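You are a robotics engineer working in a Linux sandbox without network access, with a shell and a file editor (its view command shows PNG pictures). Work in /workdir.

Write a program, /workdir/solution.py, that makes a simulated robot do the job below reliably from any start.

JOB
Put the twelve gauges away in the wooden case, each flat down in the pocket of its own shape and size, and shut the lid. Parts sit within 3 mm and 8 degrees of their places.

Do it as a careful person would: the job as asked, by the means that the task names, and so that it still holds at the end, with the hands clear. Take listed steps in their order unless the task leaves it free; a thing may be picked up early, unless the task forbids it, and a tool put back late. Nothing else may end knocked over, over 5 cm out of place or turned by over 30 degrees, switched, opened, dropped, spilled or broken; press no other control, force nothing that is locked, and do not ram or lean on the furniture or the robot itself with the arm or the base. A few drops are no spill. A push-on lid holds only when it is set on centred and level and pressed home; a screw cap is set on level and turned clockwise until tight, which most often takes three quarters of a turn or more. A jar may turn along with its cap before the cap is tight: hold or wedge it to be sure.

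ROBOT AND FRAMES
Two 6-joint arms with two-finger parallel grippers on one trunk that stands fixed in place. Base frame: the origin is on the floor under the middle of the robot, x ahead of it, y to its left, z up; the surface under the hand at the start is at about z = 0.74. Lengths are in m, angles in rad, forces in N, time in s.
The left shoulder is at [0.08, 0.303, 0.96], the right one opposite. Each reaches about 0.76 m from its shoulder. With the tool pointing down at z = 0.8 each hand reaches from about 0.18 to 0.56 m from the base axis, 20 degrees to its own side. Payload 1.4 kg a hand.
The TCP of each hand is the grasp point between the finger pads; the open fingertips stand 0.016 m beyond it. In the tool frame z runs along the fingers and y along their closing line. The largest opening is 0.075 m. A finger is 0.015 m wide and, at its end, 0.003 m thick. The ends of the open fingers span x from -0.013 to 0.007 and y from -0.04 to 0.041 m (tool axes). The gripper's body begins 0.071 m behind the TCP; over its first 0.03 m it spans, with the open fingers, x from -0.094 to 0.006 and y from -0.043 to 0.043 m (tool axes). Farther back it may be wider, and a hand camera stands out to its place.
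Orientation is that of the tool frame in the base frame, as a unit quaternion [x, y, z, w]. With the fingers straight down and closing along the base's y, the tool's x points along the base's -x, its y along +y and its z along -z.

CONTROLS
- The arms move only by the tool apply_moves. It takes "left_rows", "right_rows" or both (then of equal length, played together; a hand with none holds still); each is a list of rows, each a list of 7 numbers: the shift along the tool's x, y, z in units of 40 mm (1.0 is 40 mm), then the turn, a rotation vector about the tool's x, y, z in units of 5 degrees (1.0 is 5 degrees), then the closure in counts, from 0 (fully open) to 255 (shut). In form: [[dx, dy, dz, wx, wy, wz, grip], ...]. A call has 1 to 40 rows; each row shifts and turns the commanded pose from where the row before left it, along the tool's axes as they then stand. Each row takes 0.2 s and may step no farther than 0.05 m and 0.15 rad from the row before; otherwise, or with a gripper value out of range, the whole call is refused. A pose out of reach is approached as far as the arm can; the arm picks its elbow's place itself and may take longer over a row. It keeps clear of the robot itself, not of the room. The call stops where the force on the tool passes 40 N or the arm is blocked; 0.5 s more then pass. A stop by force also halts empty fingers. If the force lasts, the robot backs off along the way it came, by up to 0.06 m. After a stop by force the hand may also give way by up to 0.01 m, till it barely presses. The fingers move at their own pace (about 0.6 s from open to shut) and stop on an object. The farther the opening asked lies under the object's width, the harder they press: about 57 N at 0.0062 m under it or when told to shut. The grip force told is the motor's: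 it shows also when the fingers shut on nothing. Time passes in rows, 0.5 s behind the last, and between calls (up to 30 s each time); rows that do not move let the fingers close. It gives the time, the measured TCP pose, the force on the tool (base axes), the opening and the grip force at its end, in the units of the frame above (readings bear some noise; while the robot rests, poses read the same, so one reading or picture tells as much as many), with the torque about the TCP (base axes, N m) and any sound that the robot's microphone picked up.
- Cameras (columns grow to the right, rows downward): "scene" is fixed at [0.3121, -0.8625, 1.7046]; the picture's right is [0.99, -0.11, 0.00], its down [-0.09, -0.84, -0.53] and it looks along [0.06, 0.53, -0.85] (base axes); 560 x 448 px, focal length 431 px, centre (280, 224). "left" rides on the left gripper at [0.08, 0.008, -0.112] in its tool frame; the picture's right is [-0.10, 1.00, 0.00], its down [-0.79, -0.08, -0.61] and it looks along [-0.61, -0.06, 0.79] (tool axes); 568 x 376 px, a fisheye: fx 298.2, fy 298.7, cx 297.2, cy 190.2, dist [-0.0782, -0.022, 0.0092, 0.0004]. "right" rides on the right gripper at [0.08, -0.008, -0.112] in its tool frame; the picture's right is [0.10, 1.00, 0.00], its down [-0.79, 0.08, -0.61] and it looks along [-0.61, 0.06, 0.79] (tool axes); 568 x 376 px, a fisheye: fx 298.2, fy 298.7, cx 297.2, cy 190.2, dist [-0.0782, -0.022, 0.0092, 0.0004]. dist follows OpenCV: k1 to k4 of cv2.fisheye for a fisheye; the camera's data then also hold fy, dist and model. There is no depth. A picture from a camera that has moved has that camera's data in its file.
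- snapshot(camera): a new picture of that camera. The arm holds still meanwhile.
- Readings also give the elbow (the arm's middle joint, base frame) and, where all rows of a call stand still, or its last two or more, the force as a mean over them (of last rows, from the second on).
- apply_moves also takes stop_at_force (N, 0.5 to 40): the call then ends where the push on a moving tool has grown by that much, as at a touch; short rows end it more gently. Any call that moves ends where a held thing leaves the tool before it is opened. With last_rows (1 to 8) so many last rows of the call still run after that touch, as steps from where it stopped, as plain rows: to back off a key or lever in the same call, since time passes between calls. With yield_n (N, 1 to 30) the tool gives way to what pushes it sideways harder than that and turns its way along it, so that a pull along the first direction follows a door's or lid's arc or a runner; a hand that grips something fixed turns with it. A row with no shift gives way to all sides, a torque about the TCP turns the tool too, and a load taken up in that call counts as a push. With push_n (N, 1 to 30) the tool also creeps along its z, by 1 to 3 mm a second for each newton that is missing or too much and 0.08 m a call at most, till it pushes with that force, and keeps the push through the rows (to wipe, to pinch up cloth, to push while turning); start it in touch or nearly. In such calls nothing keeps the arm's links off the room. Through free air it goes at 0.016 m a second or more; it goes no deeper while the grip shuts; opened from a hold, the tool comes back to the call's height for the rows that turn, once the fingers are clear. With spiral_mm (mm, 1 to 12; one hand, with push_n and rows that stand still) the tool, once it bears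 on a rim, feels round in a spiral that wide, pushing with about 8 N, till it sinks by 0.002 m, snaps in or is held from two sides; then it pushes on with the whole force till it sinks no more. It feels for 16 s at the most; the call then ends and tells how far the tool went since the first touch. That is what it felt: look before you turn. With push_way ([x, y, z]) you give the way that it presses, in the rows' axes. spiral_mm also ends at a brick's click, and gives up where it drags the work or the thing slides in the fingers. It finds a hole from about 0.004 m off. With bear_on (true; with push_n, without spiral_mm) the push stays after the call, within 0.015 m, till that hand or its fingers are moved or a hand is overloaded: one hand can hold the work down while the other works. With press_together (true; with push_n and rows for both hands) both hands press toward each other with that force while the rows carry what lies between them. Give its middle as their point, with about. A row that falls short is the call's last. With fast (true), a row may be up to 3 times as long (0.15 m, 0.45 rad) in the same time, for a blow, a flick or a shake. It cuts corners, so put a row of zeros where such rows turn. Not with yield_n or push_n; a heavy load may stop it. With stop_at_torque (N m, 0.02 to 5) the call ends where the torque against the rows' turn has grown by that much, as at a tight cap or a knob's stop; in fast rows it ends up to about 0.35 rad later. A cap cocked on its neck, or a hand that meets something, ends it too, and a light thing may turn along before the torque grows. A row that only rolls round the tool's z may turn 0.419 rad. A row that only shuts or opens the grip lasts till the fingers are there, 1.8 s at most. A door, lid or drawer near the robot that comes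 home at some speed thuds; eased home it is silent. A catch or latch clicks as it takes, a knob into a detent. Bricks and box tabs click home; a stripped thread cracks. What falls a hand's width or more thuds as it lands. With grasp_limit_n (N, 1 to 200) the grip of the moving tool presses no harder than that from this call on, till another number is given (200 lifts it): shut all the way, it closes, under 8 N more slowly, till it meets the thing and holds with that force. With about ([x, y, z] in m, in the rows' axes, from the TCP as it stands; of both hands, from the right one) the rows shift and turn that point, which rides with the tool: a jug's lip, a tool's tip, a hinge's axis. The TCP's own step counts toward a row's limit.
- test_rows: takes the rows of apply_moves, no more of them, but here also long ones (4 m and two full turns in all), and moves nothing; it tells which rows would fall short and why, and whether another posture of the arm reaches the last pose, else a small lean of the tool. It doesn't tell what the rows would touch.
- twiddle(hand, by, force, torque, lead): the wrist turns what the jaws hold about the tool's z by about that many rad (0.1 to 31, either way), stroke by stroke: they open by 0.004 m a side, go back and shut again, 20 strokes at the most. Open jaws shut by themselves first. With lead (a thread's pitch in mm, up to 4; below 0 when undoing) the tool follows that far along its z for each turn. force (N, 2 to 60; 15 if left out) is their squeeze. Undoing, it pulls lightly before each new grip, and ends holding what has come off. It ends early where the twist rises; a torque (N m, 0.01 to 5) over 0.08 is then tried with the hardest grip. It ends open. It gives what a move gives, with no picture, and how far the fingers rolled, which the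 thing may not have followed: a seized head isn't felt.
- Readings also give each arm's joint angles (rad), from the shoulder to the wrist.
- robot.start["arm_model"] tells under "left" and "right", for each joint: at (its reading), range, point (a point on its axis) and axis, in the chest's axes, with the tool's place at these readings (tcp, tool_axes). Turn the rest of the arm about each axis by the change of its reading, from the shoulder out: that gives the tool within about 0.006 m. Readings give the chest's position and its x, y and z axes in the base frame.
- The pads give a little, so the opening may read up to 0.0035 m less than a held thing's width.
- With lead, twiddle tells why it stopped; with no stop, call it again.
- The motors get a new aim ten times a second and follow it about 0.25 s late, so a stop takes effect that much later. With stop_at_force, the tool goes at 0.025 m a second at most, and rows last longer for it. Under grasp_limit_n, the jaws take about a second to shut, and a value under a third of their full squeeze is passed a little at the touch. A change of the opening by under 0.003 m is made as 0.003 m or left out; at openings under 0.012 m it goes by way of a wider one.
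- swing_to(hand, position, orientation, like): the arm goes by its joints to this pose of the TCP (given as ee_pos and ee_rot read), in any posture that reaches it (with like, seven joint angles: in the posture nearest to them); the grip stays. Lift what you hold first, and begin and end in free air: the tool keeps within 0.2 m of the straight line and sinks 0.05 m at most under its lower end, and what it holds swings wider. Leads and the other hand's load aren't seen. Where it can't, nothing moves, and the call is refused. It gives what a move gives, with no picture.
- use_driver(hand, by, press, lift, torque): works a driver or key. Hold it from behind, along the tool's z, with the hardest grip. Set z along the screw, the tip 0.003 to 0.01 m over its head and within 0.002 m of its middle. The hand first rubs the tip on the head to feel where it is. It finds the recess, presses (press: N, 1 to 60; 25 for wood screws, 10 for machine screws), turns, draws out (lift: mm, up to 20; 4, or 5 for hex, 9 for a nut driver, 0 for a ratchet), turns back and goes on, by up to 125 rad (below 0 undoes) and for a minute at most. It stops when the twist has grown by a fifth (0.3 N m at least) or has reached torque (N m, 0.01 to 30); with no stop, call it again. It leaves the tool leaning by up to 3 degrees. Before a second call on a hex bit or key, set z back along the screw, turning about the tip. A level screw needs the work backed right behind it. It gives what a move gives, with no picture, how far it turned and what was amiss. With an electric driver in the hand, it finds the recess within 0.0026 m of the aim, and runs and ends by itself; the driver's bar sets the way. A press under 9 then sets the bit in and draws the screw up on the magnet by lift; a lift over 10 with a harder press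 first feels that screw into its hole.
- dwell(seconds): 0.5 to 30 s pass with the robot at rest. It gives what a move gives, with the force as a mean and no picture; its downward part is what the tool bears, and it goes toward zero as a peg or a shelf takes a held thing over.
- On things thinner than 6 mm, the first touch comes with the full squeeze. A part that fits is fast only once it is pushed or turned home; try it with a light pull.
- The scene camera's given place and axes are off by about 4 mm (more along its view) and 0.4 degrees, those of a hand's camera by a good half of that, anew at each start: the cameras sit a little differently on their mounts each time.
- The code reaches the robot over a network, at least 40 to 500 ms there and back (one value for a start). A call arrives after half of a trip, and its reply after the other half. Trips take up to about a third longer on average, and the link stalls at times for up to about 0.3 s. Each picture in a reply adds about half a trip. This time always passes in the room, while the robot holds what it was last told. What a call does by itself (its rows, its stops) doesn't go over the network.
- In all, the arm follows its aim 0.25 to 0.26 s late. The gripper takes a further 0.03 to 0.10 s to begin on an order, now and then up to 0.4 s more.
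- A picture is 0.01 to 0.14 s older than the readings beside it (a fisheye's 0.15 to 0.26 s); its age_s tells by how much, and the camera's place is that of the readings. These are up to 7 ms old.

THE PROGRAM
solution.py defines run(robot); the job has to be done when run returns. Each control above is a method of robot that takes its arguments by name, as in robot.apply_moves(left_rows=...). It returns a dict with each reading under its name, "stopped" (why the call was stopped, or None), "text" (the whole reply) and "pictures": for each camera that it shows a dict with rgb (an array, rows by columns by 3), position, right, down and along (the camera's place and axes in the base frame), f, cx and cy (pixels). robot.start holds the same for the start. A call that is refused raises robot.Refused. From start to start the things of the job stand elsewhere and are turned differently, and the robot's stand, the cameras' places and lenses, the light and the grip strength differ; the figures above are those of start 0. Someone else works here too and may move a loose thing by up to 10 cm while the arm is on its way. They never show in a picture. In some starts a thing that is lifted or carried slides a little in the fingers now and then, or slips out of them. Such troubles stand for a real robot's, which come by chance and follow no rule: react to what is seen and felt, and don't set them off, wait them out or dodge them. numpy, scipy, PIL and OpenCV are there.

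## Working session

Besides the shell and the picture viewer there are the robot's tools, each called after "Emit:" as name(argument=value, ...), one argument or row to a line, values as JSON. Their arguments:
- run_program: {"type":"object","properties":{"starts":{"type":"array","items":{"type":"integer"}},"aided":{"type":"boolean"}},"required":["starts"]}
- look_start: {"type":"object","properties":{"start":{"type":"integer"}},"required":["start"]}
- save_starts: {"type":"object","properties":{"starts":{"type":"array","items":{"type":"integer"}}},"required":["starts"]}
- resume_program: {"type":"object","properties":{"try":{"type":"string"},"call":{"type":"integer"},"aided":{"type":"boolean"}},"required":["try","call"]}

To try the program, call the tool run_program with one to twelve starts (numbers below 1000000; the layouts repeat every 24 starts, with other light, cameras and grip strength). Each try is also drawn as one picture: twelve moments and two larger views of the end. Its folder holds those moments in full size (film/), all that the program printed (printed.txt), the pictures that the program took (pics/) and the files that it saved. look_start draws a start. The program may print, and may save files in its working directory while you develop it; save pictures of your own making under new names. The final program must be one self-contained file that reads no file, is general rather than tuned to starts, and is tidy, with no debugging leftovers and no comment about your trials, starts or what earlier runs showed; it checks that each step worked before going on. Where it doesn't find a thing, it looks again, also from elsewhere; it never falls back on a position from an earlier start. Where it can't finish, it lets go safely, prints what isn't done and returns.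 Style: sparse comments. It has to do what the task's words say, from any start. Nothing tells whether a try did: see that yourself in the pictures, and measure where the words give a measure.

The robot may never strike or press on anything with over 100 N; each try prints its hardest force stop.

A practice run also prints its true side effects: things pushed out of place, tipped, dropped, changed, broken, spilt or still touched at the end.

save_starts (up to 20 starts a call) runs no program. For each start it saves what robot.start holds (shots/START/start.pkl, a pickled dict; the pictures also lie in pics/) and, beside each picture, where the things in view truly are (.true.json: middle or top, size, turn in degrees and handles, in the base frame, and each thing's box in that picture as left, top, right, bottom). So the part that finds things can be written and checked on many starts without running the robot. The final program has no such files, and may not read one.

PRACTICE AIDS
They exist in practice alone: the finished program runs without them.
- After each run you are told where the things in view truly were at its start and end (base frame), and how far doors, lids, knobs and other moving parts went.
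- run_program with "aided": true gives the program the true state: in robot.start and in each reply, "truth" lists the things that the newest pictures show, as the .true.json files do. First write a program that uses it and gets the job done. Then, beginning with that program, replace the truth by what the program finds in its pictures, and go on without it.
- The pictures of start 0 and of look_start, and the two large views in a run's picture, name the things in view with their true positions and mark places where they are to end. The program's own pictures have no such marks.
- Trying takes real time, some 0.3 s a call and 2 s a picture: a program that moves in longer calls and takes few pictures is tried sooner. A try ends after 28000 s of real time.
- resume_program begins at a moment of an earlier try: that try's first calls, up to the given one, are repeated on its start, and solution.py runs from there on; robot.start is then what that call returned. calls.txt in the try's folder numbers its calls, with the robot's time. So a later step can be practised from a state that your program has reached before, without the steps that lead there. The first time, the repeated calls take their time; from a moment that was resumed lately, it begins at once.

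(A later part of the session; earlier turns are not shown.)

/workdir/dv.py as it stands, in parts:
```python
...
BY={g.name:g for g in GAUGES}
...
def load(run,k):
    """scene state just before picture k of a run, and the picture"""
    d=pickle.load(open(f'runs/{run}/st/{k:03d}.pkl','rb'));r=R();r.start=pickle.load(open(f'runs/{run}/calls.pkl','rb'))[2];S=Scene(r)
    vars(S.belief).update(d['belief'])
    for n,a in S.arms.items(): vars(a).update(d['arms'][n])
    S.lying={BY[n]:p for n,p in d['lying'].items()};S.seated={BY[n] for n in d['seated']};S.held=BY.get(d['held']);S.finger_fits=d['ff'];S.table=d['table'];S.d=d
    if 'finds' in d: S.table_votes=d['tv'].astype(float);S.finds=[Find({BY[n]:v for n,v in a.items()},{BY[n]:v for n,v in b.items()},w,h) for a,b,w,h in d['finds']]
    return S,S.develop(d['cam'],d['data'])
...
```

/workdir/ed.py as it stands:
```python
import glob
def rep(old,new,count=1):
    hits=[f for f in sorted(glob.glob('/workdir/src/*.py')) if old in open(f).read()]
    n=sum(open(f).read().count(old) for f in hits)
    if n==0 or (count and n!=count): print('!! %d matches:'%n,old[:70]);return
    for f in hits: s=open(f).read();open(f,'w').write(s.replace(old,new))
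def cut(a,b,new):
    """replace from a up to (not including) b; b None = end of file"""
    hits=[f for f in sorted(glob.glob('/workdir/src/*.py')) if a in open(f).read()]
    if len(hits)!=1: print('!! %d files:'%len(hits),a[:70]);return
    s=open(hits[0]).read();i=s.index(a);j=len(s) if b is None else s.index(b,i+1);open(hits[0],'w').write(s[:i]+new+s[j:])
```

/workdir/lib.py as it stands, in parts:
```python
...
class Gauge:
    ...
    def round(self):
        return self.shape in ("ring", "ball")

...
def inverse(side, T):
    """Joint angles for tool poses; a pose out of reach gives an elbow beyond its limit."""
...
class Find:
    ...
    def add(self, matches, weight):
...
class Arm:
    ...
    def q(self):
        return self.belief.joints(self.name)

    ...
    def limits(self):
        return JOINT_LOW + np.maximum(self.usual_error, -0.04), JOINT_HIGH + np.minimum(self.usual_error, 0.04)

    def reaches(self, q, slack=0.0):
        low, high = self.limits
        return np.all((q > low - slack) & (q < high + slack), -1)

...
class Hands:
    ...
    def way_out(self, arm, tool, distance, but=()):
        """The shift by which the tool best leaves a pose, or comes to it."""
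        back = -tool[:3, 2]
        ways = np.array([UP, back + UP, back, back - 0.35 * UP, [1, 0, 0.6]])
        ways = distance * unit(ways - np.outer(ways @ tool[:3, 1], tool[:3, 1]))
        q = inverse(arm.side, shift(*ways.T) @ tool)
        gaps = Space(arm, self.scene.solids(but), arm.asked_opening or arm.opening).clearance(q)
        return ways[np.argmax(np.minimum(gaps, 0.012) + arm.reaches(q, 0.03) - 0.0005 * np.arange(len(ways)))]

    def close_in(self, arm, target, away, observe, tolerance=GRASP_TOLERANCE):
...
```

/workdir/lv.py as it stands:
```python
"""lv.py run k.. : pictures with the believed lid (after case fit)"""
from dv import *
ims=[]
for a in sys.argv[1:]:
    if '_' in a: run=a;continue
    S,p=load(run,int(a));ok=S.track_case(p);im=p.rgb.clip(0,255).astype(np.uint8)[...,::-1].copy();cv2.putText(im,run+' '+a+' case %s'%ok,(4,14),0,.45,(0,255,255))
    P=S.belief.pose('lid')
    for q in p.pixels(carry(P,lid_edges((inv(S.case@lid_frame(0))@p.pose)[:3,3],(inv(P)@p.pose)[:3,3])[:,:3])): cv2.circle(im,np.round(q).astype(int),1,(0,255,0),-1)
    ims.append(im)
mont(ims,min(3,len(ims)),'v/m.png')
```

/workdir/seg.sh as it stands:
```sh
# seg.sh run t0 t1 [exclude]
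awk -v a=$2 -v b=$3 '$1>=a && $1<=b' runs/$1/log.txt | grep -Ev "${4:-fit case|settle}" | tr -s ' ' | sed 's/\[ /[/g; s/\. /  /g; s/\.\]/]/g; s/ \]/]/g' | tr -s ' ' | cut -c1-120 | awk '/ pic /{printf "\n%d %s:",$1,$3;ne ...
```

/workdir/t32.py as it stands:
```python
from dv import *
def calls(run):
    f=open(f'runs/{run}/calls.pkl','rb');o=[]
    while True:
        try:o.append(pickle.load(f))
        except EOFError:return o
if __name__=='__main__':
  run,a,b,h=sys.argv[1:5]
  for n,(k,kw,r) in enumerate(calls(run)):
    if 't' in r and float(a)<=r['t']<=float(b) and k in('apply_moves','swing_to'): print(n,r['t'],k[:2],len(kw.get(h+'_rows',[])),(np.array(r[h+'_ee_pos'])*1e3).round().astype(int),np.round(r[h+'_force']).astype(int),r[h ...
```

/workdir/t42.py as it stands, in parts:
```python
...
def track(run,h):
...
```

```bash
cd /workdir && python3 lv.py 019_start91 48 49 50; cat t42.py; python3 - <<'E'
from t42 import *
for n,k,kw,r,M,C,P in track('019_start91','right'):
    if 186<=n<=196:
        print(n,k,(M[:3,3]*1e3).round(),np.array(r['right_joint angles'])*1e3,r['right_force'],[t['now'] for t in r.get('truth') or [] if 'lid' in t['name']])
        for c in C[:8]: print('     ',(c[:3,3]*1e3).round(),inverse(-1,c)*1e3)
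E
```

```text
"""t42.py run t0 t1 hand : command vs measured per call"""
from t32 import *
def track(run,h):
    cmd=None;prev=None
    for n,(k,kw,r) in enumerate(calls(run)):
        if h+'_ee_pos' not in r: continue
        M=shift(*r[h+'_ee_pos']);M[:3,:3]=Rotation.from_quat(r[h+'_ee_rot']).as_matrix();C=[]
        if k=='swing_to' and kw['hand']==h:
            cmd=shift(*kw['position']);cmd[:3,:3]=Rotation.from_quat(kw['orientation']).as_matrix()
        for row in kw.get(h+'_rows',[]): cmd=cmd@from_vector(np.array(row[:6])*ROW_UNITS);C.append(cmd)
        yield n,k,kw,r,M,C,prev
        if r.get('stopped'): cmd=M
        prev=M
if __name__=='__main__':
    run,a,b,h=sys.argv[1:5];I=lambda v:np.round(v).astype(int)
    for n,k,kw,r,M,C,P in track(run,h):
        if C and float(a)<=r['t']<=float(b):
            e=to_vector(inv(M)@C[-1])
            print(n,r['t'],len(C),'moved',I((M-P)[:3,3]*1e3),'lag %.0fmm %.0fmrad'%(norm(e[:3])*1e3,norm(e[3:])*1e3),'F',I(r[h+'_force']),r[h+'_opening'],(r['stopped'] or '')[8:17],I([norm((c-P)[:3,3])*1e3 for c in C]) if len(sys.argv)>5 else '')
187 apply_moves [ 701. -279.  797.] [  30. 1276.    0.  639.  545. 1538.  -99.] [-15.1, -1.4, 1.1] [112.0]
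      [ 699. -275.  784.] [  39.1 1296.9  640.5  533.1  -25.   -93.6]
      [ 699. -275.  784.] [  39.1 1296.9  640.5  533.1  -25.   -93.6]
188 apply_moves [ 702. -279.  795.] [  30. 1285.    0.  627.  546. 1536.  -99.] [-8.4, -0.4, 0.9] [112.0]
      [ 699. -275.  784.] [  39.1 1296.9  640.5  533.1  -25.   -93.6]
      [ 699. -275.  784.] [  39.1 1296.9  640.5  533.1  -25.   -93.6]
189 apply_moves [ 695. -279.  814.] [  31. 1353.    0.  391.  768. 1538.  -98.] [-5.8, -0.3, -1.0] [112.0]
      [ 711. -274.  828.] [  39.2 1271.   545.8  599.4  -25.   -93.1]
      [ 708. -274.  832.] [  39.1 1266.6  531.1  627.6  -25.2  -92.4]
      [ 705. -275.  840.] [  39.3 1264.6  498.8  673.9  -25.   -92.6]
      [ 704. -275.  849.] [  39.3 1263.6  465.4  710.3  -24.8  -92.6]
      [ 705. -275.  856.] [  39.2 1267.   430.9  736.4  -25.3  -92.5]
      [ 700. -275.  824.] [  39.3 1333.3  402.3  749.   -24.6  -92.7]
      [ 702. -275.  827.] [  39.3 1339.1  382.6  754.8  -24.3  -92.5]
      [ 703. -275.  828.] [  39.1 1336.9  386.9  743.7  -25.3  -92.5]
190 dwell [ 686. -279.  799.] [  31. 1353.    0.  433.  768. 1538.  -98.] [-18.2, -1.5, -1.6] [112.0]
191 dwell [ 686. -279.  799.] [  31. 1353.    0.  433.  768. 1538.  -98.] [-18.5, -1.3, -2.4] [112.0]
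193 apply_moves [ 676. -280.  787.] [  33. 1377.    0.  412.  817. 1545.  -94.] [2.8, -1.1, 0.4] [112.0]
      [ 691. -273.  822.] [  43.1 1383.   290.8  855.6  -19.5  -80.7]
      [ 690. -270.  825.] [  47.4 1356.8  332.2  840.2  -15.1  -61.2]
      [ 688. -266.  829.] [  54.  1335.5  357.1  837.4   -8.2  -33.7]
      [ 687. -262.  834.] [  60.6 1316.9  376.4  836.6   -3.5  -13.4]
      [ 685. -257.  840.] [  68.8 1288.5  410.5  830.9    3.3   17.4]
      [ 682. -251.  845.] [  77.5 1263.9  437.   829.2   10.2   43.5]
      [ 679. -244.  854.] [  90.3 1227.2  475.8  827.6   22.6   95. ]
      [ 674. -234.  864.] [ 105.7 1183.6  521.4  825.4   35.5  151.6]
194 swing_to [ 680. -280.  795.] [  31. 1360.    0.  421.  805. 1546.  -94.] [7.3, 0.5, 3.0] [112.0]
195 swing_to [ 683. -280.  803.] [  31. 1339.    0.  442.  784. 1546.  -94.] [-9.6, -0.2, 0.4] [112.0]
196 apply_moves [ 675. -282.  847.] [  28. 1206.    0.  536.  812. 1539.  -94.] [0.4, 0.8, -1.2] [112.0]
      [ 688. -286.  826.] [  25.2 1296.8  448.   785.4  -15.  -100.4]
      [ 686. -283.  832.] [  24.9 1269.5  480.   779.8  -37.4 -100.6]
      [ 679. -283.  840.] [  24.5 1235.3  510.6  800.6  -37.9 -100.6]
      [ 676. -283.  847.] [  24.1 1209.3  531.6  808.6  -37.8 -101. ]
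      [ 675. -283.  852.] [  23.9 1191.6  546.6  810.3  -38.  -101.2]
      [ 674. -284.  855.] [  23.7 1185.2  549.3  812.1  -38.3 -101.3]
      [ 675. -284.  855.] [  23.9 1187.5  544.4  812.6  -37.4 -101. ]
```

View /workdir/v/m.png

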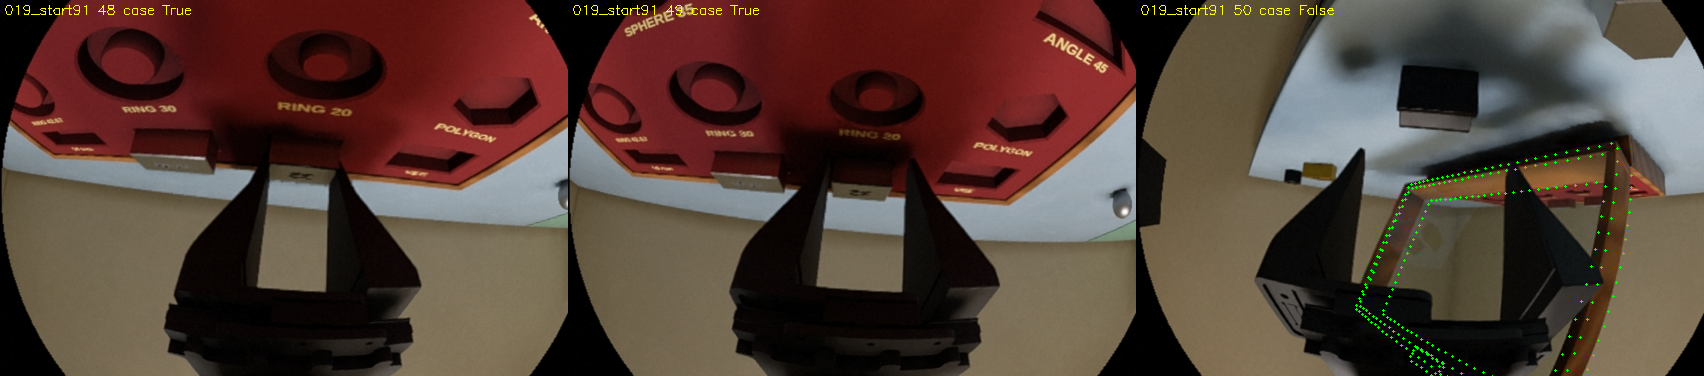

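```bash
cd /workdir && python3 - <<'E'
from t42 import *
for n,k,kw,r,M,C,P in track('019_start91','right'):
    if 183<=n<=196: print(n,k,(M[:3,3]*1e3).round(),np.array(r['right_joint angles'])*1e3,inverse(-1,M)*1e3,r['right_elbow'])
from dv import load,BY
S,p=load('019_start91',48);H=Hands(S);a=S.arms['right'];g=S.held;S.held=None;S.seated.add(g);a.asked_opening=.04
print(H.way_out(a,a.pose,.04,[g])*1e3,a.q*1e3,a.reading*1e3,a.limits[0]*1e3)
E
sed -n 1,60p src/b_kinematics.py
```

```text
183 apply_moves [ 702. -280.  810.] [  30. 1250.    0.  642.  553. 1536.  -98.] [  29.4 1249.7  642.2  554.6  -35.6  -98.2] [0.3301, -0.2917, 1.0431]
184 apply_moves [ 701. -279.  798.] [  30. 1257.    0.  674.  517. 1536.  -98.] [  29.8 1257.4  674.9  516.   -35.2  -97.9] [0.331, -0.2919, 1.041]
185 dwell [ 701. -279.  798.] [  30. 1257.    0.  675.  517. 1536.  -98.] [  29.8 1257.4  674.9  516.   -35.2  -97.9] [0.331, -0.2919, 1.041]
187 apply_moves [ 701. -279.  797.] [  30. 1276.    0.  639.  545. 1538.  -99.] [  30.4 1275.7  637.9  545.4  -32.6  -98.2] [0.3319, -0.2919, 1.0372]
188 apply_moves [ 702. -279.  795.] [  30. 1285.    0.  627.  546. 1536.  -99.] [  30.1 1285.5  625.   546.7  -34.7  -97.8] [0.3331, -0.2919, 1.0339]
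189 apply_moves [ 695. -279.  814.] [  31. 1353.    0.  391.  768. 1538.  -98.] [  30.8 1349.1  397.   765.6  -34.9  -99. ] [0.338, -0.2911, 1.017]
190 dwell [ 686. -279.  799.] [  31. 1353.    0.  433.  768. 1538.  -98.] [  31.  1360.3  417.2  778.4  -33.1  -99.1] [0.338, -0.2911, 1.017]
191 dwell [ 686. -279.  799.] [  31. 1353.    0.  433.  768. 1538.  -98.] [  31.2 1351.5  435.3  767.2  -33.   -98.9] [0.338, -0.2911, 1.017]
193 apply_moves [ 676. -280.  787.] [  33. 1377.    0.  412.  817. 1545.  -94.] [  32.1 1377.4  412.7  815.6  -27.2  -93.3] [0.3391, -0.2909, 1.0109]
194 swing_to [ 680. -280.  795.] [  31. 1360.    0.  421.  805. 1546.  -94.] [  31.2 1357.5  426.9  800.3  -26.4  -94.5] [0.3379, -0.291, 1.0149]
195 swing_to [ 683. -280.  803.] [  31. 1339.    0.  442.  784. 1546.  -94.] [  31.3 1343.3  432.2  790.8  -24.5  -92.9] [0.3372, -0.2908, 1.021]
196 apply_moves [ 675. -282.  847.] [  28. 1206.    0.  536.  812. 1539.  -94.] [  28.5 1208.6  531.2  815.9  -30.3  -94.2] [0.3269, -0.2929, 1.054]
[-0.   0.1 40. ] [  10.2 1254.7  688.3  569.8  -49.   -70. ] [  30.2 1254.   678.8  515.9  -34.4  -98.9] [-1716.1  -795.    521.6 -1426.7 -1435.4 -1960.2]
# ---------------------------------------------------------------- kinematics

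SIDES = {"left": 1, "right": -1}
UPPER_ARM, FOREARM, ELBOW_BEND, WRIST = 0.264, 0.25224, 0.24018, 0.0739
WRIST_TO_TCP = np.array([0.044, 0.0, 0.1664])
JOINT_LOW = np.array([-1.7, -0.8, 0.52, -1.47, -1.42, -1.99])
JOINT_HIGH = np.array([1.7, 1.95, 2.75, 1.47, 1.42, 1.99])
JOINT_SLACK = np.array([0.2, 0.05, 0.08, 0.035, 0.07, 0.035])
JOINT_STOPS = np.array([[-2.0, -1.2, 0.26, -1.53, -1.53, -2.053], [2.0, 2.05, 2.9, 1.53, 1.53, 2.053]])
PARKED = {side: np.array([0.35 * side, -0.35, 1.95, 1.25, 0.0, 0.0]) for side in SIDES.values()}
WIDE = 0.075
PINCH = np.array([-0.001, 0.0, 0.008])
FINGERTIP = np.array([[-0.011, 0.0, 0.015], [0.006, 0.0, 0.015]])


def shoulder(side):
    return np.array([0.06, 0.3 * side, 0.96])


def links(side, q):
    """Frames of the upper arm, forearm, wrist and tool."""
    upper = flat(*shoulder(side), q[..., 0]) @ shift(0.02, 0, 0) @ rot(1, q[..., 1])
    fore = upper @ up(UPPER_ARM) @ rot(1, q[..., 2] - ELBOW_BEND)
    wrist = fore @ up(FOREARM) @ rot(1, q[..., 3] + ELBOW_BEND)
    tool = wrist @ up(WRIST) @ rot(0, q[..., 4]) @ rot(2, q[..., 5]) @ shift(*WRIST_TO_TCP)
    return upper, fore, wrist, tool


def forward(side, q):
    return links(side, np.asarray(q))[3]


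def inverse(side, T):
    """Joint angles for tool poses; a pose out of reach gives an elbow beyond its limit."""
    w = T[..., :3, 3] - T[..., :3, :3] @ WRIST_TO_TCP - shoulder(side)
    swing = np.arctan2(w[..., 1], w[..., 0])
    R = rot(2, -swing) @ T
    pitch = np.arctan2(R[..., 0, 2], R[..., 2, 2]) % (2 * np.pi)
    out = norm(w[..., :2]) - 0.02 - WRIST * np.sin(pitch)
    rise = w[..., 2] - WRIST * np.cos(pitch)
    cosine = (out ** 2 + rise ** 2 - UPPER_ARM ** 2 - FOREARM ** 2) / (2 * UPPER_ARM * FOREARM)
    bend = np.arccos(np.clip(cosine, -1, 1))
    lift = np.arctan2(out, rise) - np.arctan2(FOREARM * np.sin(bend), UPPER_ARM + FOREARM * np.cos(bend))
    elbow = bend + ELBOW_BEND
    return np.stack([swing, lift, elbow, pitch - lift - elbow, -np.arcsin(np.clip(R[..., 1, 2], -1, 1)),
                     np.arctan2(R[..., 1, 0], R[..., 1, 1])], -1)


def aim(yaw, tilt, bank=0.0):
    """Tool pose about its pinch point: fingers down, then tilted toward `yaw` and banked sideways."""
    return rot(2, yaw) @ rot(0, bank) @ rot(1, np.pi - np.asarray(tilt)) @ shift(*-PINCH)


def grid(*axes):
    return [a.ravel() for a in np.meshgrid(*axes, indexing="ij")]


# ---------------------------------------------------------------- clearance

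LINK_BALLS = (
```

```bash
cd /workdir && python3 - <<'E'
from ed import *
rep('''        return ways[np.argmax(np.minimum(gaps, 0.012) + arm.reaches(q, 0.03) - 0.0005 * np.arange(len(ways)))]
''','''        ease = arm.reaches(q, 0.03) + 0.03 * np.minimum(q[:, 2], 0.7)
        return ways[np.argmax(np.minimum(gaps, 0.012) + ease - 0.0005 * np.arange(len(ways)))]
''')
E
ls dev; ./seg.sh 019_start77 670 735; ./seg.sh 019_start77 1150 1205; ./seg.sh 019_start89 345 386; ./seg.sh 019_start86 800 826; ./seg.sh 019_start86 990 1050;  ./seg.sh 019_start92 955 1010; cat gv.py
```

```text
__pycache__
c0.py
hook.py
k0.py
r1.py
r2.py
trk.py
 grip -0.400000000000001 ends [42.3 22 ]
685 66: fit gauge 11/16 [0.7 0.3 0.8 0.9 3 -1.3] STOPPED call 281 stopped in row 6 (left hand): the held thing left the tool; the commanded pose is now the measur TROUBLE stopped in row 6 (left hand): the held thing left the tool; the comman @<lambda>>stow>transfer>set_down>l ends [38.5 70.1]
695 67: seek 0.39 -0.05 -0.00689 [0 -0 1] [192.3 -8.9 752 ] seek 0.88 0.01 0.00135 [1 -0 -0] [158.7 -59 756 ] seek 0.50 -0.11 -0.01554 [0 -0 1] [273.4 -39.5 752 ] seek 0.68 -0.01 -0.00175 [1 0 -0] [142 -32.2 756 ] seek 0.54 -0.04 -0.00533 [1 -0 -0] [282.6 -37.4 756 ] seek 0.69 -0.04 -0.00478 [1 -0 -0] [142.7 -33.8 756 ] seek 0.57 -0.05 -0.00653 [1 -0 -0] [282.6 -37.4 756 ] seek 0.69 0.09 0.01437 [0 0 1] [279.3 -40.9 752 ] seek 0.54 -0.05 -0.00726 [1 -0 0] [282.6 -37.4 756 ] seek 0.66 -0.08 -0.01231 [-0 0 1] [283.6 -37 752 ] seek 0.54 -0.05 -0.00636 [1 0 -0] [282.6 -37.4 756 ] seek 0.65 -0.08 -0.01295 [0 -0 1] [283.6 -37 752 ] seek 0.72 0.04 0.00604 [-0 0 1] [144 -33.6 752 ] seek 0.54 -0.05 -0.00594 [1 -0 -0] [282.6 -37.4 756 ] seek 0.65 -0.07 -0.01188 [0 0 1] [283.7 -37.1 752 ] seek 0.57 -0.09 -0.01140 [0 -0 1] [149.1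 -30 752 ] seek 0.54 -0.04 -0.00521 [1 -0 0] [282.6 -37.4 756 ] seek 0.68 0.14 0.02167 [-0 0 1] [279.4 -41 752 ] seek 0.69 0.13 0.02092 [-0 0 1] [279.4 -41 752 ] seek 0.69 0.12 0.01969 [0 0 1] [279.4 -40.9 752 ] == seek short gauge block False ends [73.2 73.6]
702 68: seek 0.29 -0.23 -0.03673 [-0 0 1] [275.7 -39.3 752 ] seek 0.43 -0.23 -0.02539 [1 -0 0] [275 -39.3 756 ] seek 0.28 -0.18 -0.02246 [1 0 0] [275.8 -39.9 756 ] seek 0.31 -0.19 -0.02310 [1 0 0] [274.9 -40 756 ] seek 0.44 -0.23 -0.03321 [0 0 1] [276.3 -41.3 752 ] seek 0.45 0.02 0.00253 [1 0 0] [274.8 -43.1 756 ] seek 0.43 0.05 0.00587 [1 0 -0] [275 -43.1 756 ] seek 0.36 -0.08 -0.01080 [-0 0 1] [277.5 -34.7 752 ] seek 0.79 0.25 0.03676 [-0 -0 1] [279.9 -40.1 752 ] seek 0.32 -0.06 -0.00744 [1 0 -0] [276.1 -35.6 756 ] seek 0.46 0.05 0.00561 [1 0 0] [274.9 -43.1 756 ] seek 0.43 -0.06 -0.00789 [-0 0 1] [276.1 -43.5 752 ] seek 0.39 -0.05 -0.00744 [-0 0 1] [276.1 -43.4 752 ] seek 0.82 0.27 0.03844 [0 0 1] [279.9 -40.2 752 ] seek 0.86 0.27 0.03860 [-0 -0 1] [279.9 -40.1 752 ] seek 0.46 0.03 0.00372 [1 0 -0] [274.8 -43.1 756 ] seek 0.46 0.06 0.00592 [1 -0 -0] [274.9 -43.1 756 ] seek 0.46 0.03 0.00379 [1 0 0] [274.8 -43.1 756 ] seek 0.84 0.27 0.03856 [0 -0 1] [279.9 -40.2 752 ] seek 0.84 0.27 0.03859 [-0 -0 1] [279.9 -40.1 752 ] == seek short gauge block False == short gauge block left tilt 4 cost 10.7 [320 0] cpu 139 mem 194/2135 extra 0 !sgb 540mm 63deg !lms 20mm 0deg ! ends [74.2 40.2]
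713 69: TROUBLE the short gauge block is not where it was @<lambda>>stow>transfer>pick>take ends [29.4 55.8]
723 70: seek 0.39 -0.18 -0.02522 [-0 -0 1] [279.4 -40.7 752 ] seek 0.67 0.08 0.00986 [-0 -0 1] [179.6 12.3 752 ] seek 0.34 -0.12 -0.01294 [1 -0 -0] [276.3 -41.3 756 ] seek 0.55 0.10 0.01356 [1 0 -0] [239 -270.3 756 ] seek 0.45 -0.16 -0.01898 [1 0 0] [277.5 -40.3 756 ] seek 0.67 0.09 0.01096 [0 -0 1] [184 15.9 752 ] seek 0.52 -0.16 -0.01971 [1 0 -0] [276.7 -38.3 756 ] seek 0.37 -0.17 -0.02084 [1 0 -0] [275.9 -40.4 756 ] seek 0.26 -0.08 -0.01344 [-0 0 1] [291.3 -45.6 752 ] seek 0.31 -0.06 -0.00996 [0 -0 1] [275.9 -43.5 752 ] seek 0.60 0.12 0.01884 [-0 -0 1] [280.4 -40 752 ] seek 0.43 -0.10 -0.01572 [0 0 1] [276.5 -35 752 ] seek 0.34 0.01 0.00123 [1 0 -0] [276.8 -40.3 756 ] seek 0.48 -0.12 -0.01877 [-0 -0 1] [282.3 -40.6 752 ] seek 0.37 0.01 0.00176 [1 -0 -0] [276.8 -40.2 756 ] seek 0.40 -0.00 -0.00005 [1 -0 0] [277.1 -41.1 756 ] seek 0.43 -0.00 -0.00018 [1 -0 -0] [277.1 -41.1 756 ] seek 0.45 0.01 0.00087 [1 -0 0] [276.9 -41.2 756 ] seek 0.68 0.13 0.02056 [-0 -0 1] [279.8 -40.2 752 ] seek 0.60 0.12 0.01928 [-0 -0 1] [280.4 -40 752 ] == seek short gauge block False ends [59.3 61.8]
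729 71: seek 0.54 -0.04 -0.00441 [-0 -0 1] [166.5 -32.4 752 ] seek 0.31 -0.19 -0.02429 [1 0 -0] [277.4 -39.3 756 ] seek 0.42 -0.09 -0.01063 [1 0 -0] [275.2 -44 756 ] seek 0.36 -0.15 -0.01924 [0 0 1] [162.2 -22.7 752 ] seek 0.35 -0.10 -0.01187 [1 -0 -0] [276.2 -38.7 756 ] seek 0.45 -0.03 -0.00390 [1 0 -0] [276.1 -39.1 756 ] seek 0.73 -0.05 -0.00653 [-0 -0 1] [164.2 -30.1 752 ] seek 0.34 -0.11 -0.01706 [-0 -0 1] [276.1 -35.8 752 ] seek 0.35 -0.07 -0.00827 [1 0 -0] [277 -38.5 756 ] seek 0.26 -0.17 -0.02756 [0 0 1] [278.3 -37.9 752 ] seek 0.82 0.20 0.03160 [-0 -0 1] [280.3 -39.9 752 ] seek 0.56 0.08 0.01157 [0 0 1] [279.9 -39.9 752 ] seek 0.32 -0.05 -0.00596 [1 -0 -0] [276 -38.9 756 ] seek 0.32 -0.05 -0.00616 [1 -0 -0] [276 -38.9 756 ] seek 0.32 -0.05 -0.00578 [1 0 0] [275.9 -38.9 756 ] seek 0.35 -0.12 -0.01963 [0 -0 1] [275.2 -41.1 752 ] seek 0.32 -0.03 -0.00333 [1 -0 0] [275.8 -38.9 756 ] seek 0.35 -0.02 -0.00298 [1 -0 -0] [275.8 -38.8 756 ] seek 0.85 0.20 0.03154 [-0 -0 1] [280.4 -39.9 752 ] seek 0.85 0.20 0.03170 [0 -0 1] [280.4 -39.9 752 ] == seek short gauge block False ends [60.5 59.8]
734 72: ends [60.3 113.1]

1161 116: TROUBLE the large master sphere is not to be seen @<lambda>>stow>transfer>pick>take ends [6.6 55.4]
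1176 117: seek 0.38 -0.20 -0.02351 [0 0 1] [198.3 6.2 752 ] seek 0.80 0.07 0.00829 [1 -0 0] [241.8 -205.2 756 ] seek 1.00 0.05 0.00663 [-0 -0 1] [244.9 -210.4 752 ] seek 0.34 -0.19 -0.02303 [1 -0 -0] [278.8 -39.1 756 ] seek 0.27 -0.24 -0.03375 [-0 0 1] [280 -43.9 752 ] seek 0.34 -0.23 -0.02890 [1 0 0] [277.1 -41.8 756 ] seek 0.37 -0.13 -0.01519 [1 -0 0] [138.1 -44.6 756 ] seek 0.62 0.15 0.02368 [0 -0 1] [281.6 -41.7 752 ] seek 0.88 0.11 0.01454 [0 -0 1] [241.5 -196.2 752 ] seek 0.42 -0.08 -0.00954 [1 0 0] [278.9 -41.5 756 ] seek 0.49 -0.07 -0.00873 [1 -0 -0] [278.1 -42.6 756 ] seek 0.40 -0.04 -0.00691 [0 -0 1] [293.4 -47.9 752 ] seek 0.38 -0.08 -0.00937 [1 0 0] [278.3 -42 756 ] seek 0.48 -0.06 -0.00788 [1 -0 -0] [278.1 -41.9 756 ] seek 0.38 -0.08 -0.00961 [1 -0 0] [278.9 -41.6 756 ] seek 0.40 -0.06 -0.00987 [-0 -0 1] [293.7 -46.6 752 ] seek 0.37 -0.05 -0.00878 [0 -0 1] [293.2 -47.3 752 ] seek 0.49 -0.04 -0.00520 [1 -0 0] [278.1 -41.9 756 ] seek 0.65 0.13 0.02144 [0 -0 1] [281.7 -41.8 752 ] seek 0.62 0.13 0.02125 [0 -0 1] [281.6 -41.8 752 ] == seek short gauge block False ends [53.2 72.1]
1182 118: seek 0.46 -0.20 -0.02286 [0 0 1] [207.2 -72.8 752 ] seek 0.43 -0.08 -0.00754 [1 -0 -0] [279 -39.8 756 ] seek 0.50 0.03 0.00375 [0 -0 1] [275.9 -42.6 752 ] seek 0.43 -0.05 -0.00653 [0 0 1] [288.2 -36.3 752 ] seek 0.38 -0.10 -0.01133 [-0 0 1] [217.7 -21.4 752 ] seek 0.65 0.21 0.02368 [1 -0 -0] [278.8 -43.1 756 ] seek 0.46 -0.05 -0.00676 [-0 -0 1] [288.3 -36.4 752 ] seek 0.96 0.54 0.07411 [0 0 1] [280.3 -39.2 752 ] seek 0.42 -0.09 -0.00928 [1 -0 0] [165.7 9.1 756 ] seek 0.32 -0.20 -0.02712 [-0 0 1] [201.6 -11.6 752 ] seek 0.64 0.20 0.01995 [1 0 0] [278.8 -42.6 756 ] seek 0.96 0.55 0.07588 [0 0 1] [280.2 -39.3 752 ] seek 0.50 0.26 0.02634 [1 0 0] [279.6 -36.4 756 ] seek 0.96 0.54 0.07487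 [0 0 1] [280.3 -39.2 752 ] seek 0.61 0.21 0.02034 [1 -0 0] [278.9 -43 756 ] seek 0.40 0.20 0.02247 [1 -0 0] [279.6 -36.3 756 ] seek 0.43 0.14 0.01571 [1 -0 0] [279.6 -36.4 756 ] seek 0.45 0.24 0.02386 [1 -0 -0] [279.6 -36.3 756 ] seek 0.96 0.55 0.07558 [0 0 1] [280.2 -39.3 752 ] seek 0.96 0.55 0.07519 [0 0 1] [280.2 -39.3 752 ] == seek short gauge block (np.float64(1.0), array([2.5, -2.8, 0 ])) ends [73.6 8.6]
1195 119: seek 0.50 0.07 0.00923 [-0 0 1] [703.3 199.8 761.3] seek 0.50 0.08 0.01037 [-0 0 1] [703.3 199.8 761.3] == seek large master sphere False ends [9 22.3]
1203 120: seek 0.50 0.30 0.04072 [0 -0 1] [677.3 224.2 761.3] seek 0.50 0.29 0.03939 [0 -0 1] [677.3 224.2 761.3] == seek large master sphere False == short gauge block right tilt 44 cost 10.8 None cpu 167 mem 221/2798 extra 1 !lms 22mm 0deg ends [22.6 59.8]
 STOPPED call 155 stopped in row 5 (left hand): the held thing left the tool; the commanded pose is now the measur TROUBLE stopped in row 5 (left hand): the held thing left the tool; the comman @<lambda>>stow>transfer>insert>car ends [90.1 74.7]
351 39: seek 0.36 -0.08 -0.00917 [0 0 1] [378.7 304.1 752 ] seek 0.50 -0.03 -0.00350 [0 -0 1] [381 314.2 752 ] seek 0.70 -0.08 -0.00694 [1 0 -0] [380.5 308.1 756 ] seek 0.30 -0.06 -0.00463 [1 -0 0] [381.1 314.1 756 ] seek 0.67 -0.04 -0.00341 [1 0 -0] [383.5 310.3 756 ] seek 0.73 -0.00 -0.00012 [-0 0 1] [380.6 308.4 752 ] seek 0.36 -0.06 -0.00643 [-0 -0 1] [379.3 306.9 752 ] seek 0.44 0.01 0.00137 [0 0 1] [378.4 312.6 752 ] seek 0.50 -0.04 -0.00501 [-0 -0 1] [381.5 309.9 752 ] seek 0.70 -0.03 -0.00302 [1 -0 -0] [379.8 309.3 756 ] seek 0.50 -0.03 -0.00284 [1 -0 -0] [381.9 312.4 756 ] seek 0.60 -0.03 -0.00274 [1 0 -0] [380.6 310.1 756 ] seek 0.62 -0.01 -0.00124 [1 -0 -0] [383.4 310.9 756 ] seek 0.64 -0.03 -0.00368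 [0 0 1] [380.2 307.8 752 ] seek 0.40 -0.00 -0.00018 [1 0 0] [381 311.1 756 ] seek 0.44 -0.03 -0.00301 [0 -0 1] [377.2 311.5 752 ] seek 0.70 -0.06 -0.00574 [1 -0 -0] [379.9 308 756 ] seek 0.62 -0.00 -0.00051 [-0 0 1] [381.4 314.1 752 ] seek 0.38 -0.03 -0.00295 [1 -0 0] [381.8 311.8 756 ] seek 0.48 -0.04 -0.00372 [1 0 -0] [379.9 310.4 756 ] == seek short gauge block False ends [72.6 69.9]
356 40: seek 0.45 -0.06 -0.00675 [1 0 -0] [382.8 301.8 756 ] seek 0.39 -0.02 -0.00214 [1 0 -0] [380.2 306.1 756 ] seek 0.46 -0.04 -0.00599 [-0 0 1] [381 305.8 752 ] seek 0.32 -0.08 -0.01081 [0 0 1] [381.7 310.9 752 ] seek 0.57 -0.03 -0.00421 [0 -0 1] [382 308.5 752 ] seek 0.57 -0.09 -0.01328 [-0 -0 1] [381.2 307.4 752 ] seek 0.30 -0.11 -0.01502 [-0 0 1] [381.6 304.9 752 ] seek 0.73 0.03 0.00347 [-0 -0 1] [381.5 307.8 752 ] seek 0.46 -0.09 -0.01291 [0 -0 1] [383 307.8 752 ] seek 0.59 -0.01 -0.00105 [1 -0 -0] [383.2 304.5 756 ] seek 0.73 -0.00 -0.00050 [1 -0 0] [379.3 311.5 756 ] seek 0.44 -0.05 -0.00538 [1 0 0] [382.2 304.2 756 ] seek 0.21 -0.08 -0.00922 [1 0 -0] [384 306.1 756 ] seek 0.40 -0.04 -0.00478 [1 0 0] [383.1 305.5 756 ] seek 0.49 -0.01 -0.00181 [-0 -0 1] [382.4 308.4 752 ] seek 0.50 0.01 0.00054 [1 -0 0] [382.2 304.3 756 ] seek 0.79 0.06 0.00872 [-0 0 1] [380.9 307.4 752 ] seek 0.34 -0.07 -0.01000 [0 -0 1] [379.3 303.4 752 ] seek 0.46 -0.05 -0.00627 [0 0 1] [382.4 309.3 752 ] seek 0.44 -0.06 -0.00683 [1 -0 0] [383.1 304.4 756 ] == seek short gauge block False ends [69.9 59.8]
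363 41: ends [60.7 113.1]
370 42: == short gauge block left tilt 0 cost 5.5 [340 40] cpu 47 mem 126/2234 extra 0 !sgb 8mm 18deg ends [112.4 38.1]
378 43: TROUBLE the short gauge block is not to be seen @<lambda>>stow>transfer>pick>take ends [54.5 78.6]
385 44: seek 0.89 0.45 0.05725 [1 0 -0] [440.4 412.6 756 ] seek 0.55 0.00 0.00062 [0 -0 1] [574.5 504.8 752 ] seek 0.43 -0.07 -0.01004 [-0 -0 1] [442.1 409.9 752 ] seek 0.28 -0.05 -0.00859 [0 0 1] [445.5 411.9 752 ] seek 0.89 0.43 0.05299 [1 -0 -0] [440.3 412.4 756 ] seek 0.25 -0.03 -0.00535 [-0 -0 1] [446.5 410.4 752 ] seek 0.26 -0.06 -0.00915 [-0 -0 1] [446.1 411.5 752 ] seek 0.29 -0.12 -0.01914 [-0 0 1] [447.1 412.6 752 ] seek 0.42 0.03 0.00417 [-0 0 1] [442.9 413.3 752 ] seek 0.89 0.42 0.05363 [1 0 -0] [440.3 412.4 756 ] seek 0.37 0.06 0.00954 [0 0 1] [442.7 410.4 752 ] seek 0.89 0.42 0.05106 [1 -0 -0] [440.3 412.4 756 ] seek 0.34 -0.01 -0.00188 [-0 0 1] [444 410.5 752 ] seek 0.32 0.04 0.00631 [-0 0 1] [442.8 410.4 752 ] seek 0.91 0.45 0.05738 [1 0 -0] [440.4 412.5 756 ] seek 0.91 0.45 0.05542 [1 -0 -0] [440.4 412.5 756 ] seek 0.88 0.45 0.05537 [1 -0 -0] [440.4 412.5 756 ] seek 0.89 0.44 0.05407 [1 -0 -0] [441.1 412 756 ] seek 0.89 0.43 0.05426 [1 0 -0] [441.1 412 756 ] seek 0.88 0.45 0.05732 [1 0 -0] [440.4 412.5 756 ] == seek short gauge block (np.float64(-0.0), array([-1.2, -1.9, -0 ])) == turn over short gauge block [1 0 -0] True 20 0.5133740685208145 ends [66.6 30.1]
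 ends [62.1 33.4]
808 76: TROUBLE the vee block is not to be seen @<lambda>>stow>transfer>pick>take ends [47.4 80 ]
817 77: seek 0.19 0.04 0.00607 [1 0 -0] [429.9 244.5 762 ] seek 0.22 0.10 0.01233 [1 -0 0] [427.8 245.6 762 ] seek 0.19 0.03 0.00531 [1 -0 -0] [429.9 253.9 762 ] seek 0.19 0.09 0.01299 [1 0 0] [427.9 251.6 762 ] seek 0.20 0.03 0.00588 [-0 1 0] [436.1 263.8 756 ] seek 0.42 0.00 0.00000 [0 1 0] [431.3 277.6 756 ] seek 0.23 0.04 0.00638 [1 -0 0] [429.9 254.5 762 ] seek 0.22 0.04 0.00790 [-0 -0 1] [435.9 250.2 754 ] seek 0.19 0.13 0.01797 [-0 -0 -1] [429.9 252.1 754 ] seek 0.18 0.11 0.01895 [-0 1 -0] [428 251.6 756 ] seek 0.19 0.04 0.00804 [0 0 1] [436.2 264.1 754 ] seek 0.17 0.03 0.00551 [-0 1 0] [428.9 264.2 756 ] seek 0.23 0.10 0.01272 [1 0 0] [427.9 245.5 762 ] seek 0.23 0.03 0.00396 [-0 0 -1] [432.5 264.3 754 ] seek 0.16 0.04 0.00791 [-0 -0 1] [430.5 261.9 754 ] seek 0.25 0.04 0.00539 [-0 0 -1] [431 272.3 754 ] seek 0.33 0.09 0.01292 [-0 1 -0] [427.8 233 756 ] seek 0.31 0.11 0.01552 [-0 -0 -1] [429.8 241.4 754 ] seek 0.21 0.10 0.01670 [0 1 0] [427.8 240.4 756 ] seek 0.17 0.07 0.01531 [-0 0 1] [429 238.2 754 ] == seek vee block False ends [80.4 81.5]
824 78: seek 0.39 0.00 0.00000 [-0 0 -1] [432.9 305.1 754 ] seek 0.33 -0.00 -0.00068 [1 0 0] [430.1 329.8 762 ] seek 0.19 -0.00 -0.00054 [-0 0 -1] [417.2 339.2 754 ] seek 0.20 -0.02 -0.00289 [1 -0 0] [429.3 314.9 762 ] seek 0.14 -0.07 -0.01213 [-0 1 0] [425.3 323.7 756 ] seek 0.29 0.01 0.00177 [-0 0 -1] [424.6 338.9 754 ] seek 0.15 0.00 0.00045 [1 0 0] [418.2 322 762 ] seek 0.67 0.05 0.00680 [1 0 0] [449 397.6 762 ] seek 0.21 0.03 0.00491 [1 0 -0] [428.6 317.5 762 ] seek 0.24 -0.01 -0.00175 [0 1 0] [430.3 331.8 756 ] seek 0.30 0.02 0.00309 [-0 1 -0] [423.5 336.6 756 ] seek 0.39 0.00 0.00000 [0 -0 -1] [432.9 305.1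 754 ] seek 0.27 0.01 0.00167 [0 0 -1] [423.5 339.3 754 ] seek 0.35 -0.06 -0.00977 [1 -0 -0] [441.7 377.6 762 ] seek 0.25 0.01 0.00201 [-0 -0 1] [426.8 335.7 754 ] seek 0.50 0.00 0.00005 [0 1 -0] [436.3 397.8 756 ] seek 0.21 -0.00 -0.00052 [0 1 0] [426.9 326.1 756 ] seek 0.27 -0.03 -0.00480 [1 0 -0] [423.8 335.9 762 ] seek 0.40 -0.05 -0.00826 [1 -0 0] [446.8 376.3 762 ] seek 0.57 0.04 0.00508 [-0 1 -0] [439.3 400 756 ] == seek vee block False ends [81.8 59.8]

1000 96: TROUBLE the vee block is not to be seen @<lambda>>stow>transfer>pick>take ends [4.4 24.3]
1015 97: seek 0.47 -0.06 -0.00747 [0 0 -1] [207.8 -248.5 754 ] seek 0.46 -0.03 -0.00315 [1 0 0] [208.1 -254.9 762 ] seek 0.61 0.15 0.01662 [1 -0 -0] [200.2 -248.5 762 ] seek 0.56 0.27 0.04317 [-0 1 0] [205.5 -249.2 756 ] seek 0.74 0.29 0.03610 [-0 -0 -1] [204.7 -250.1 754 ] seek 0.70 0.26 0.04001 [0 1 -0] [204.5 -249.6 756 ] seek 0.59 0.11 0.01442 [0 -0 -1] [203.9 -253.5 754 ] seek 1.00 0.35 0.05417 [0 -0 1] [205 -251.2 754 ] seek 0.76 0.38 0.06042 [0 1 -0] [205.5 -249.4 756 ] seek 0.73 0.22 0.03438 [0 -0 1] [205.2 -249.4 754 ] seek 0.94 0.40 0.05080 [0 -0 -1] [205.1 -251.2 754 ] seek 0.68 0.28 0.03597 [0 0 -1] [204.6 -250.1 754 ] seek 0.53 0.08 0.01240 [0 1 -0] [206 -250.5 756 ] seek 0.94 0.41 0.05129 [-0 0 -1] [205.1 -251.2 754 ] seek 1.00 0.39 0.05967 [0 -0 1] [205 -251.1 754 ] seek 0.94 0.41 0.05129 [0 -0 -1] [205.1 -251.2 754 ] seek 0.71 0.33 0.05170 [0 1 -0] [205.5 -249.4 756 ] seek 0.81 0.36 0.05565 [-0 1 0] [205 -250.1 756 ] seek 0.76 0.36 0.05733 [0 1 -0] [205.5 -249.4 756 ] seek 0.79 0.35 0.05415 [-0 1 0] [205 -250.1 756 ] == seek vee block (np.float64(-0.0), array([-0.5, -1.2, -2 ])) == turn over vee block [0 1 -0] False 33 9.681205402879286 ends [29.3 5.9]
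1030 98: TROUBLE the vee block is not to be seen @<lambda>>stow>transfer>turn_over>take ends [6.8 18 ]
1047 99: seek 0.65 -0.04 -0.00657 [0 1 -0] [206.2 -253.9 756 ] seek 0.82 0.18 0.01888 [1 0 -0] [210.5 -251.2 762 ] seek 0.33 -0.04 -0.00701 [-0 1 0] [132.3 -156.5 756 ] seek 0.52 0.04 0.00546 [1 -0 0] [200.9 -248.4 762 ] seek 0.50 0.13 0.01794 [-0 1 0] [204.5 -252.2 756 ] seek 0.76 0.40 0.05035 [-0 -0 -1] [205.2 -250.9 754 ] seek 0.65 0.25 0.02306 [1 0 -0] [212.2 -251.8 762 ] seek 0.64 -0.02 -0.00321 [0 1 -0] [207.4 -251.3 756 ] seek 0.57 0.01 0.00137 [1 -0 -0] [200.7 -248.6 762 ] seek 0.83 0.44 0.05472 [-0 -0 -1] [205 -250.7 754 ] seek 0.61 0.07 0.01169 [0 1 -0] [206.5 -251.1 756 ] seek 0.88 0.44 0.05472 [0 0 -1] [205.1 -250.7 754 ] seek 0.82 0.42 0.06479 [0 -0 1] [204.6 -251.5 754 ] seek 0.57 0.42 0.06543 [0 1 0] [204.8 -253.6 756 ] seek 0.92 0.43 0.06618 [0 -0 1] [204.5 -251.3 754 ] seek 0.64 0.38 0.05989 [0 1 -0] [204.2 -253.2 756 ] seek 0.79 0.45 0.05670 [-0 0 -1] [205.1 -251.5 754 ] seek 0.79 0.45 0.05664 [0 -0 -1] [204.6 -251 754 ] seek 0.62 0.41 0.06530 [-0 1 -0] [204.8 -253.6 756 ] seek 0.75 0.35 0.04774 [0 1 -0] [205.6 -247.8 756 ] == seek vee block (np.float64(1.0), array([0.5, 0.6, 0 ])) == large master sphere left tilt 0 cost 3.9 [300 80] cpu 103 mem 202/2272 extra 2 ends [19.4 59.8]

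962 113: TROUBLE the large master sphere is not to be seen @<lambda>>stow>transfer>pick>take ends [60.6 71.3]
967 114: seek 0.16 -0.02 -0.00281 [0 0 1] [533.2 185.8 761.3] seek 0.16 0.00 0.00050 [0 0 1] [533.4 185.5 761.3] == seek large master sphere False ends [72.2 46.3]
973 115: seek 0.38 0.05 0.00708 [0 -0 1] [537 213.7 761.3] seek 0.38 0.05 0.00708 [0 -0 1] [537 213.7 761.3] == seek large master sphere False ends [50.7 59.8]
977 116: == large master sphere left tilt 0 cost 3.5 None cpu 90 mem 213/2245 extra 2 ends [60.1 27.1]
984 117: fit gauge 32/32 [1.5 0.7 3.3 0.4 -0.1 0 ]
990 118: fit gauge 32/32 [-0.8 -0.1 0.9 0.1 0.1 0.1] miss [-0.7 -0.9 0.3 3.1 -4 2.8] grip -1.3000000000000025 ends [50.6 17 ]
1009 119: fit gauge 19/19 [-0.5 0.5 0.4 -0 -0 0 ]
"""gv.py run k k run k : crops round the tracked gauge, with fit (green matched, red unmatched)"""
from dv import *
def marks(S,p,g,P,half=90,z=2.2):
    im=crop(p,P,g,half,z,False);c=p.pixels((P@up(g.height/2))[None,:3,3])[0];T=inv(p.pose)@P;E=gauge_edges(g,inv(T)[:3,3])
    px,n,sp,J=edge_frames(p,T,E);f,cl,vis=find_steps(p,p.clear,E,px,n,sp,2)
    for q,a,b,v in zip(px,f,cl,vis): cv2.circle(im,np.round(z*(q-c+half)).astype(int),2,(255,0,0) if not v else (0,255,0) if b>.1 and abs(a)<1 else (0,0,255),-1)
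    return im
if __name__=='__main__':
    ims=[]
    for a in sys.argv[1:]:
        if '_' in a: run=a;continue
        S,p=load(run,int(a));S.track_case(p);P=S.belief.pose('gauge');g=S.held or min(S.lying,key=lambda g:norm((S.lying[g]-P)[:3,3]))
        S.track_gauge(p,g);P=S.belief.pose('gauge');im=marks(S,p,g,P);cv2.putText(im,"%s %s"%(run,a),(4,14),0,.5,(0,255,255));ims.append(im)
    mont(ims,min(4,len(ims)),'v/m.png')
```

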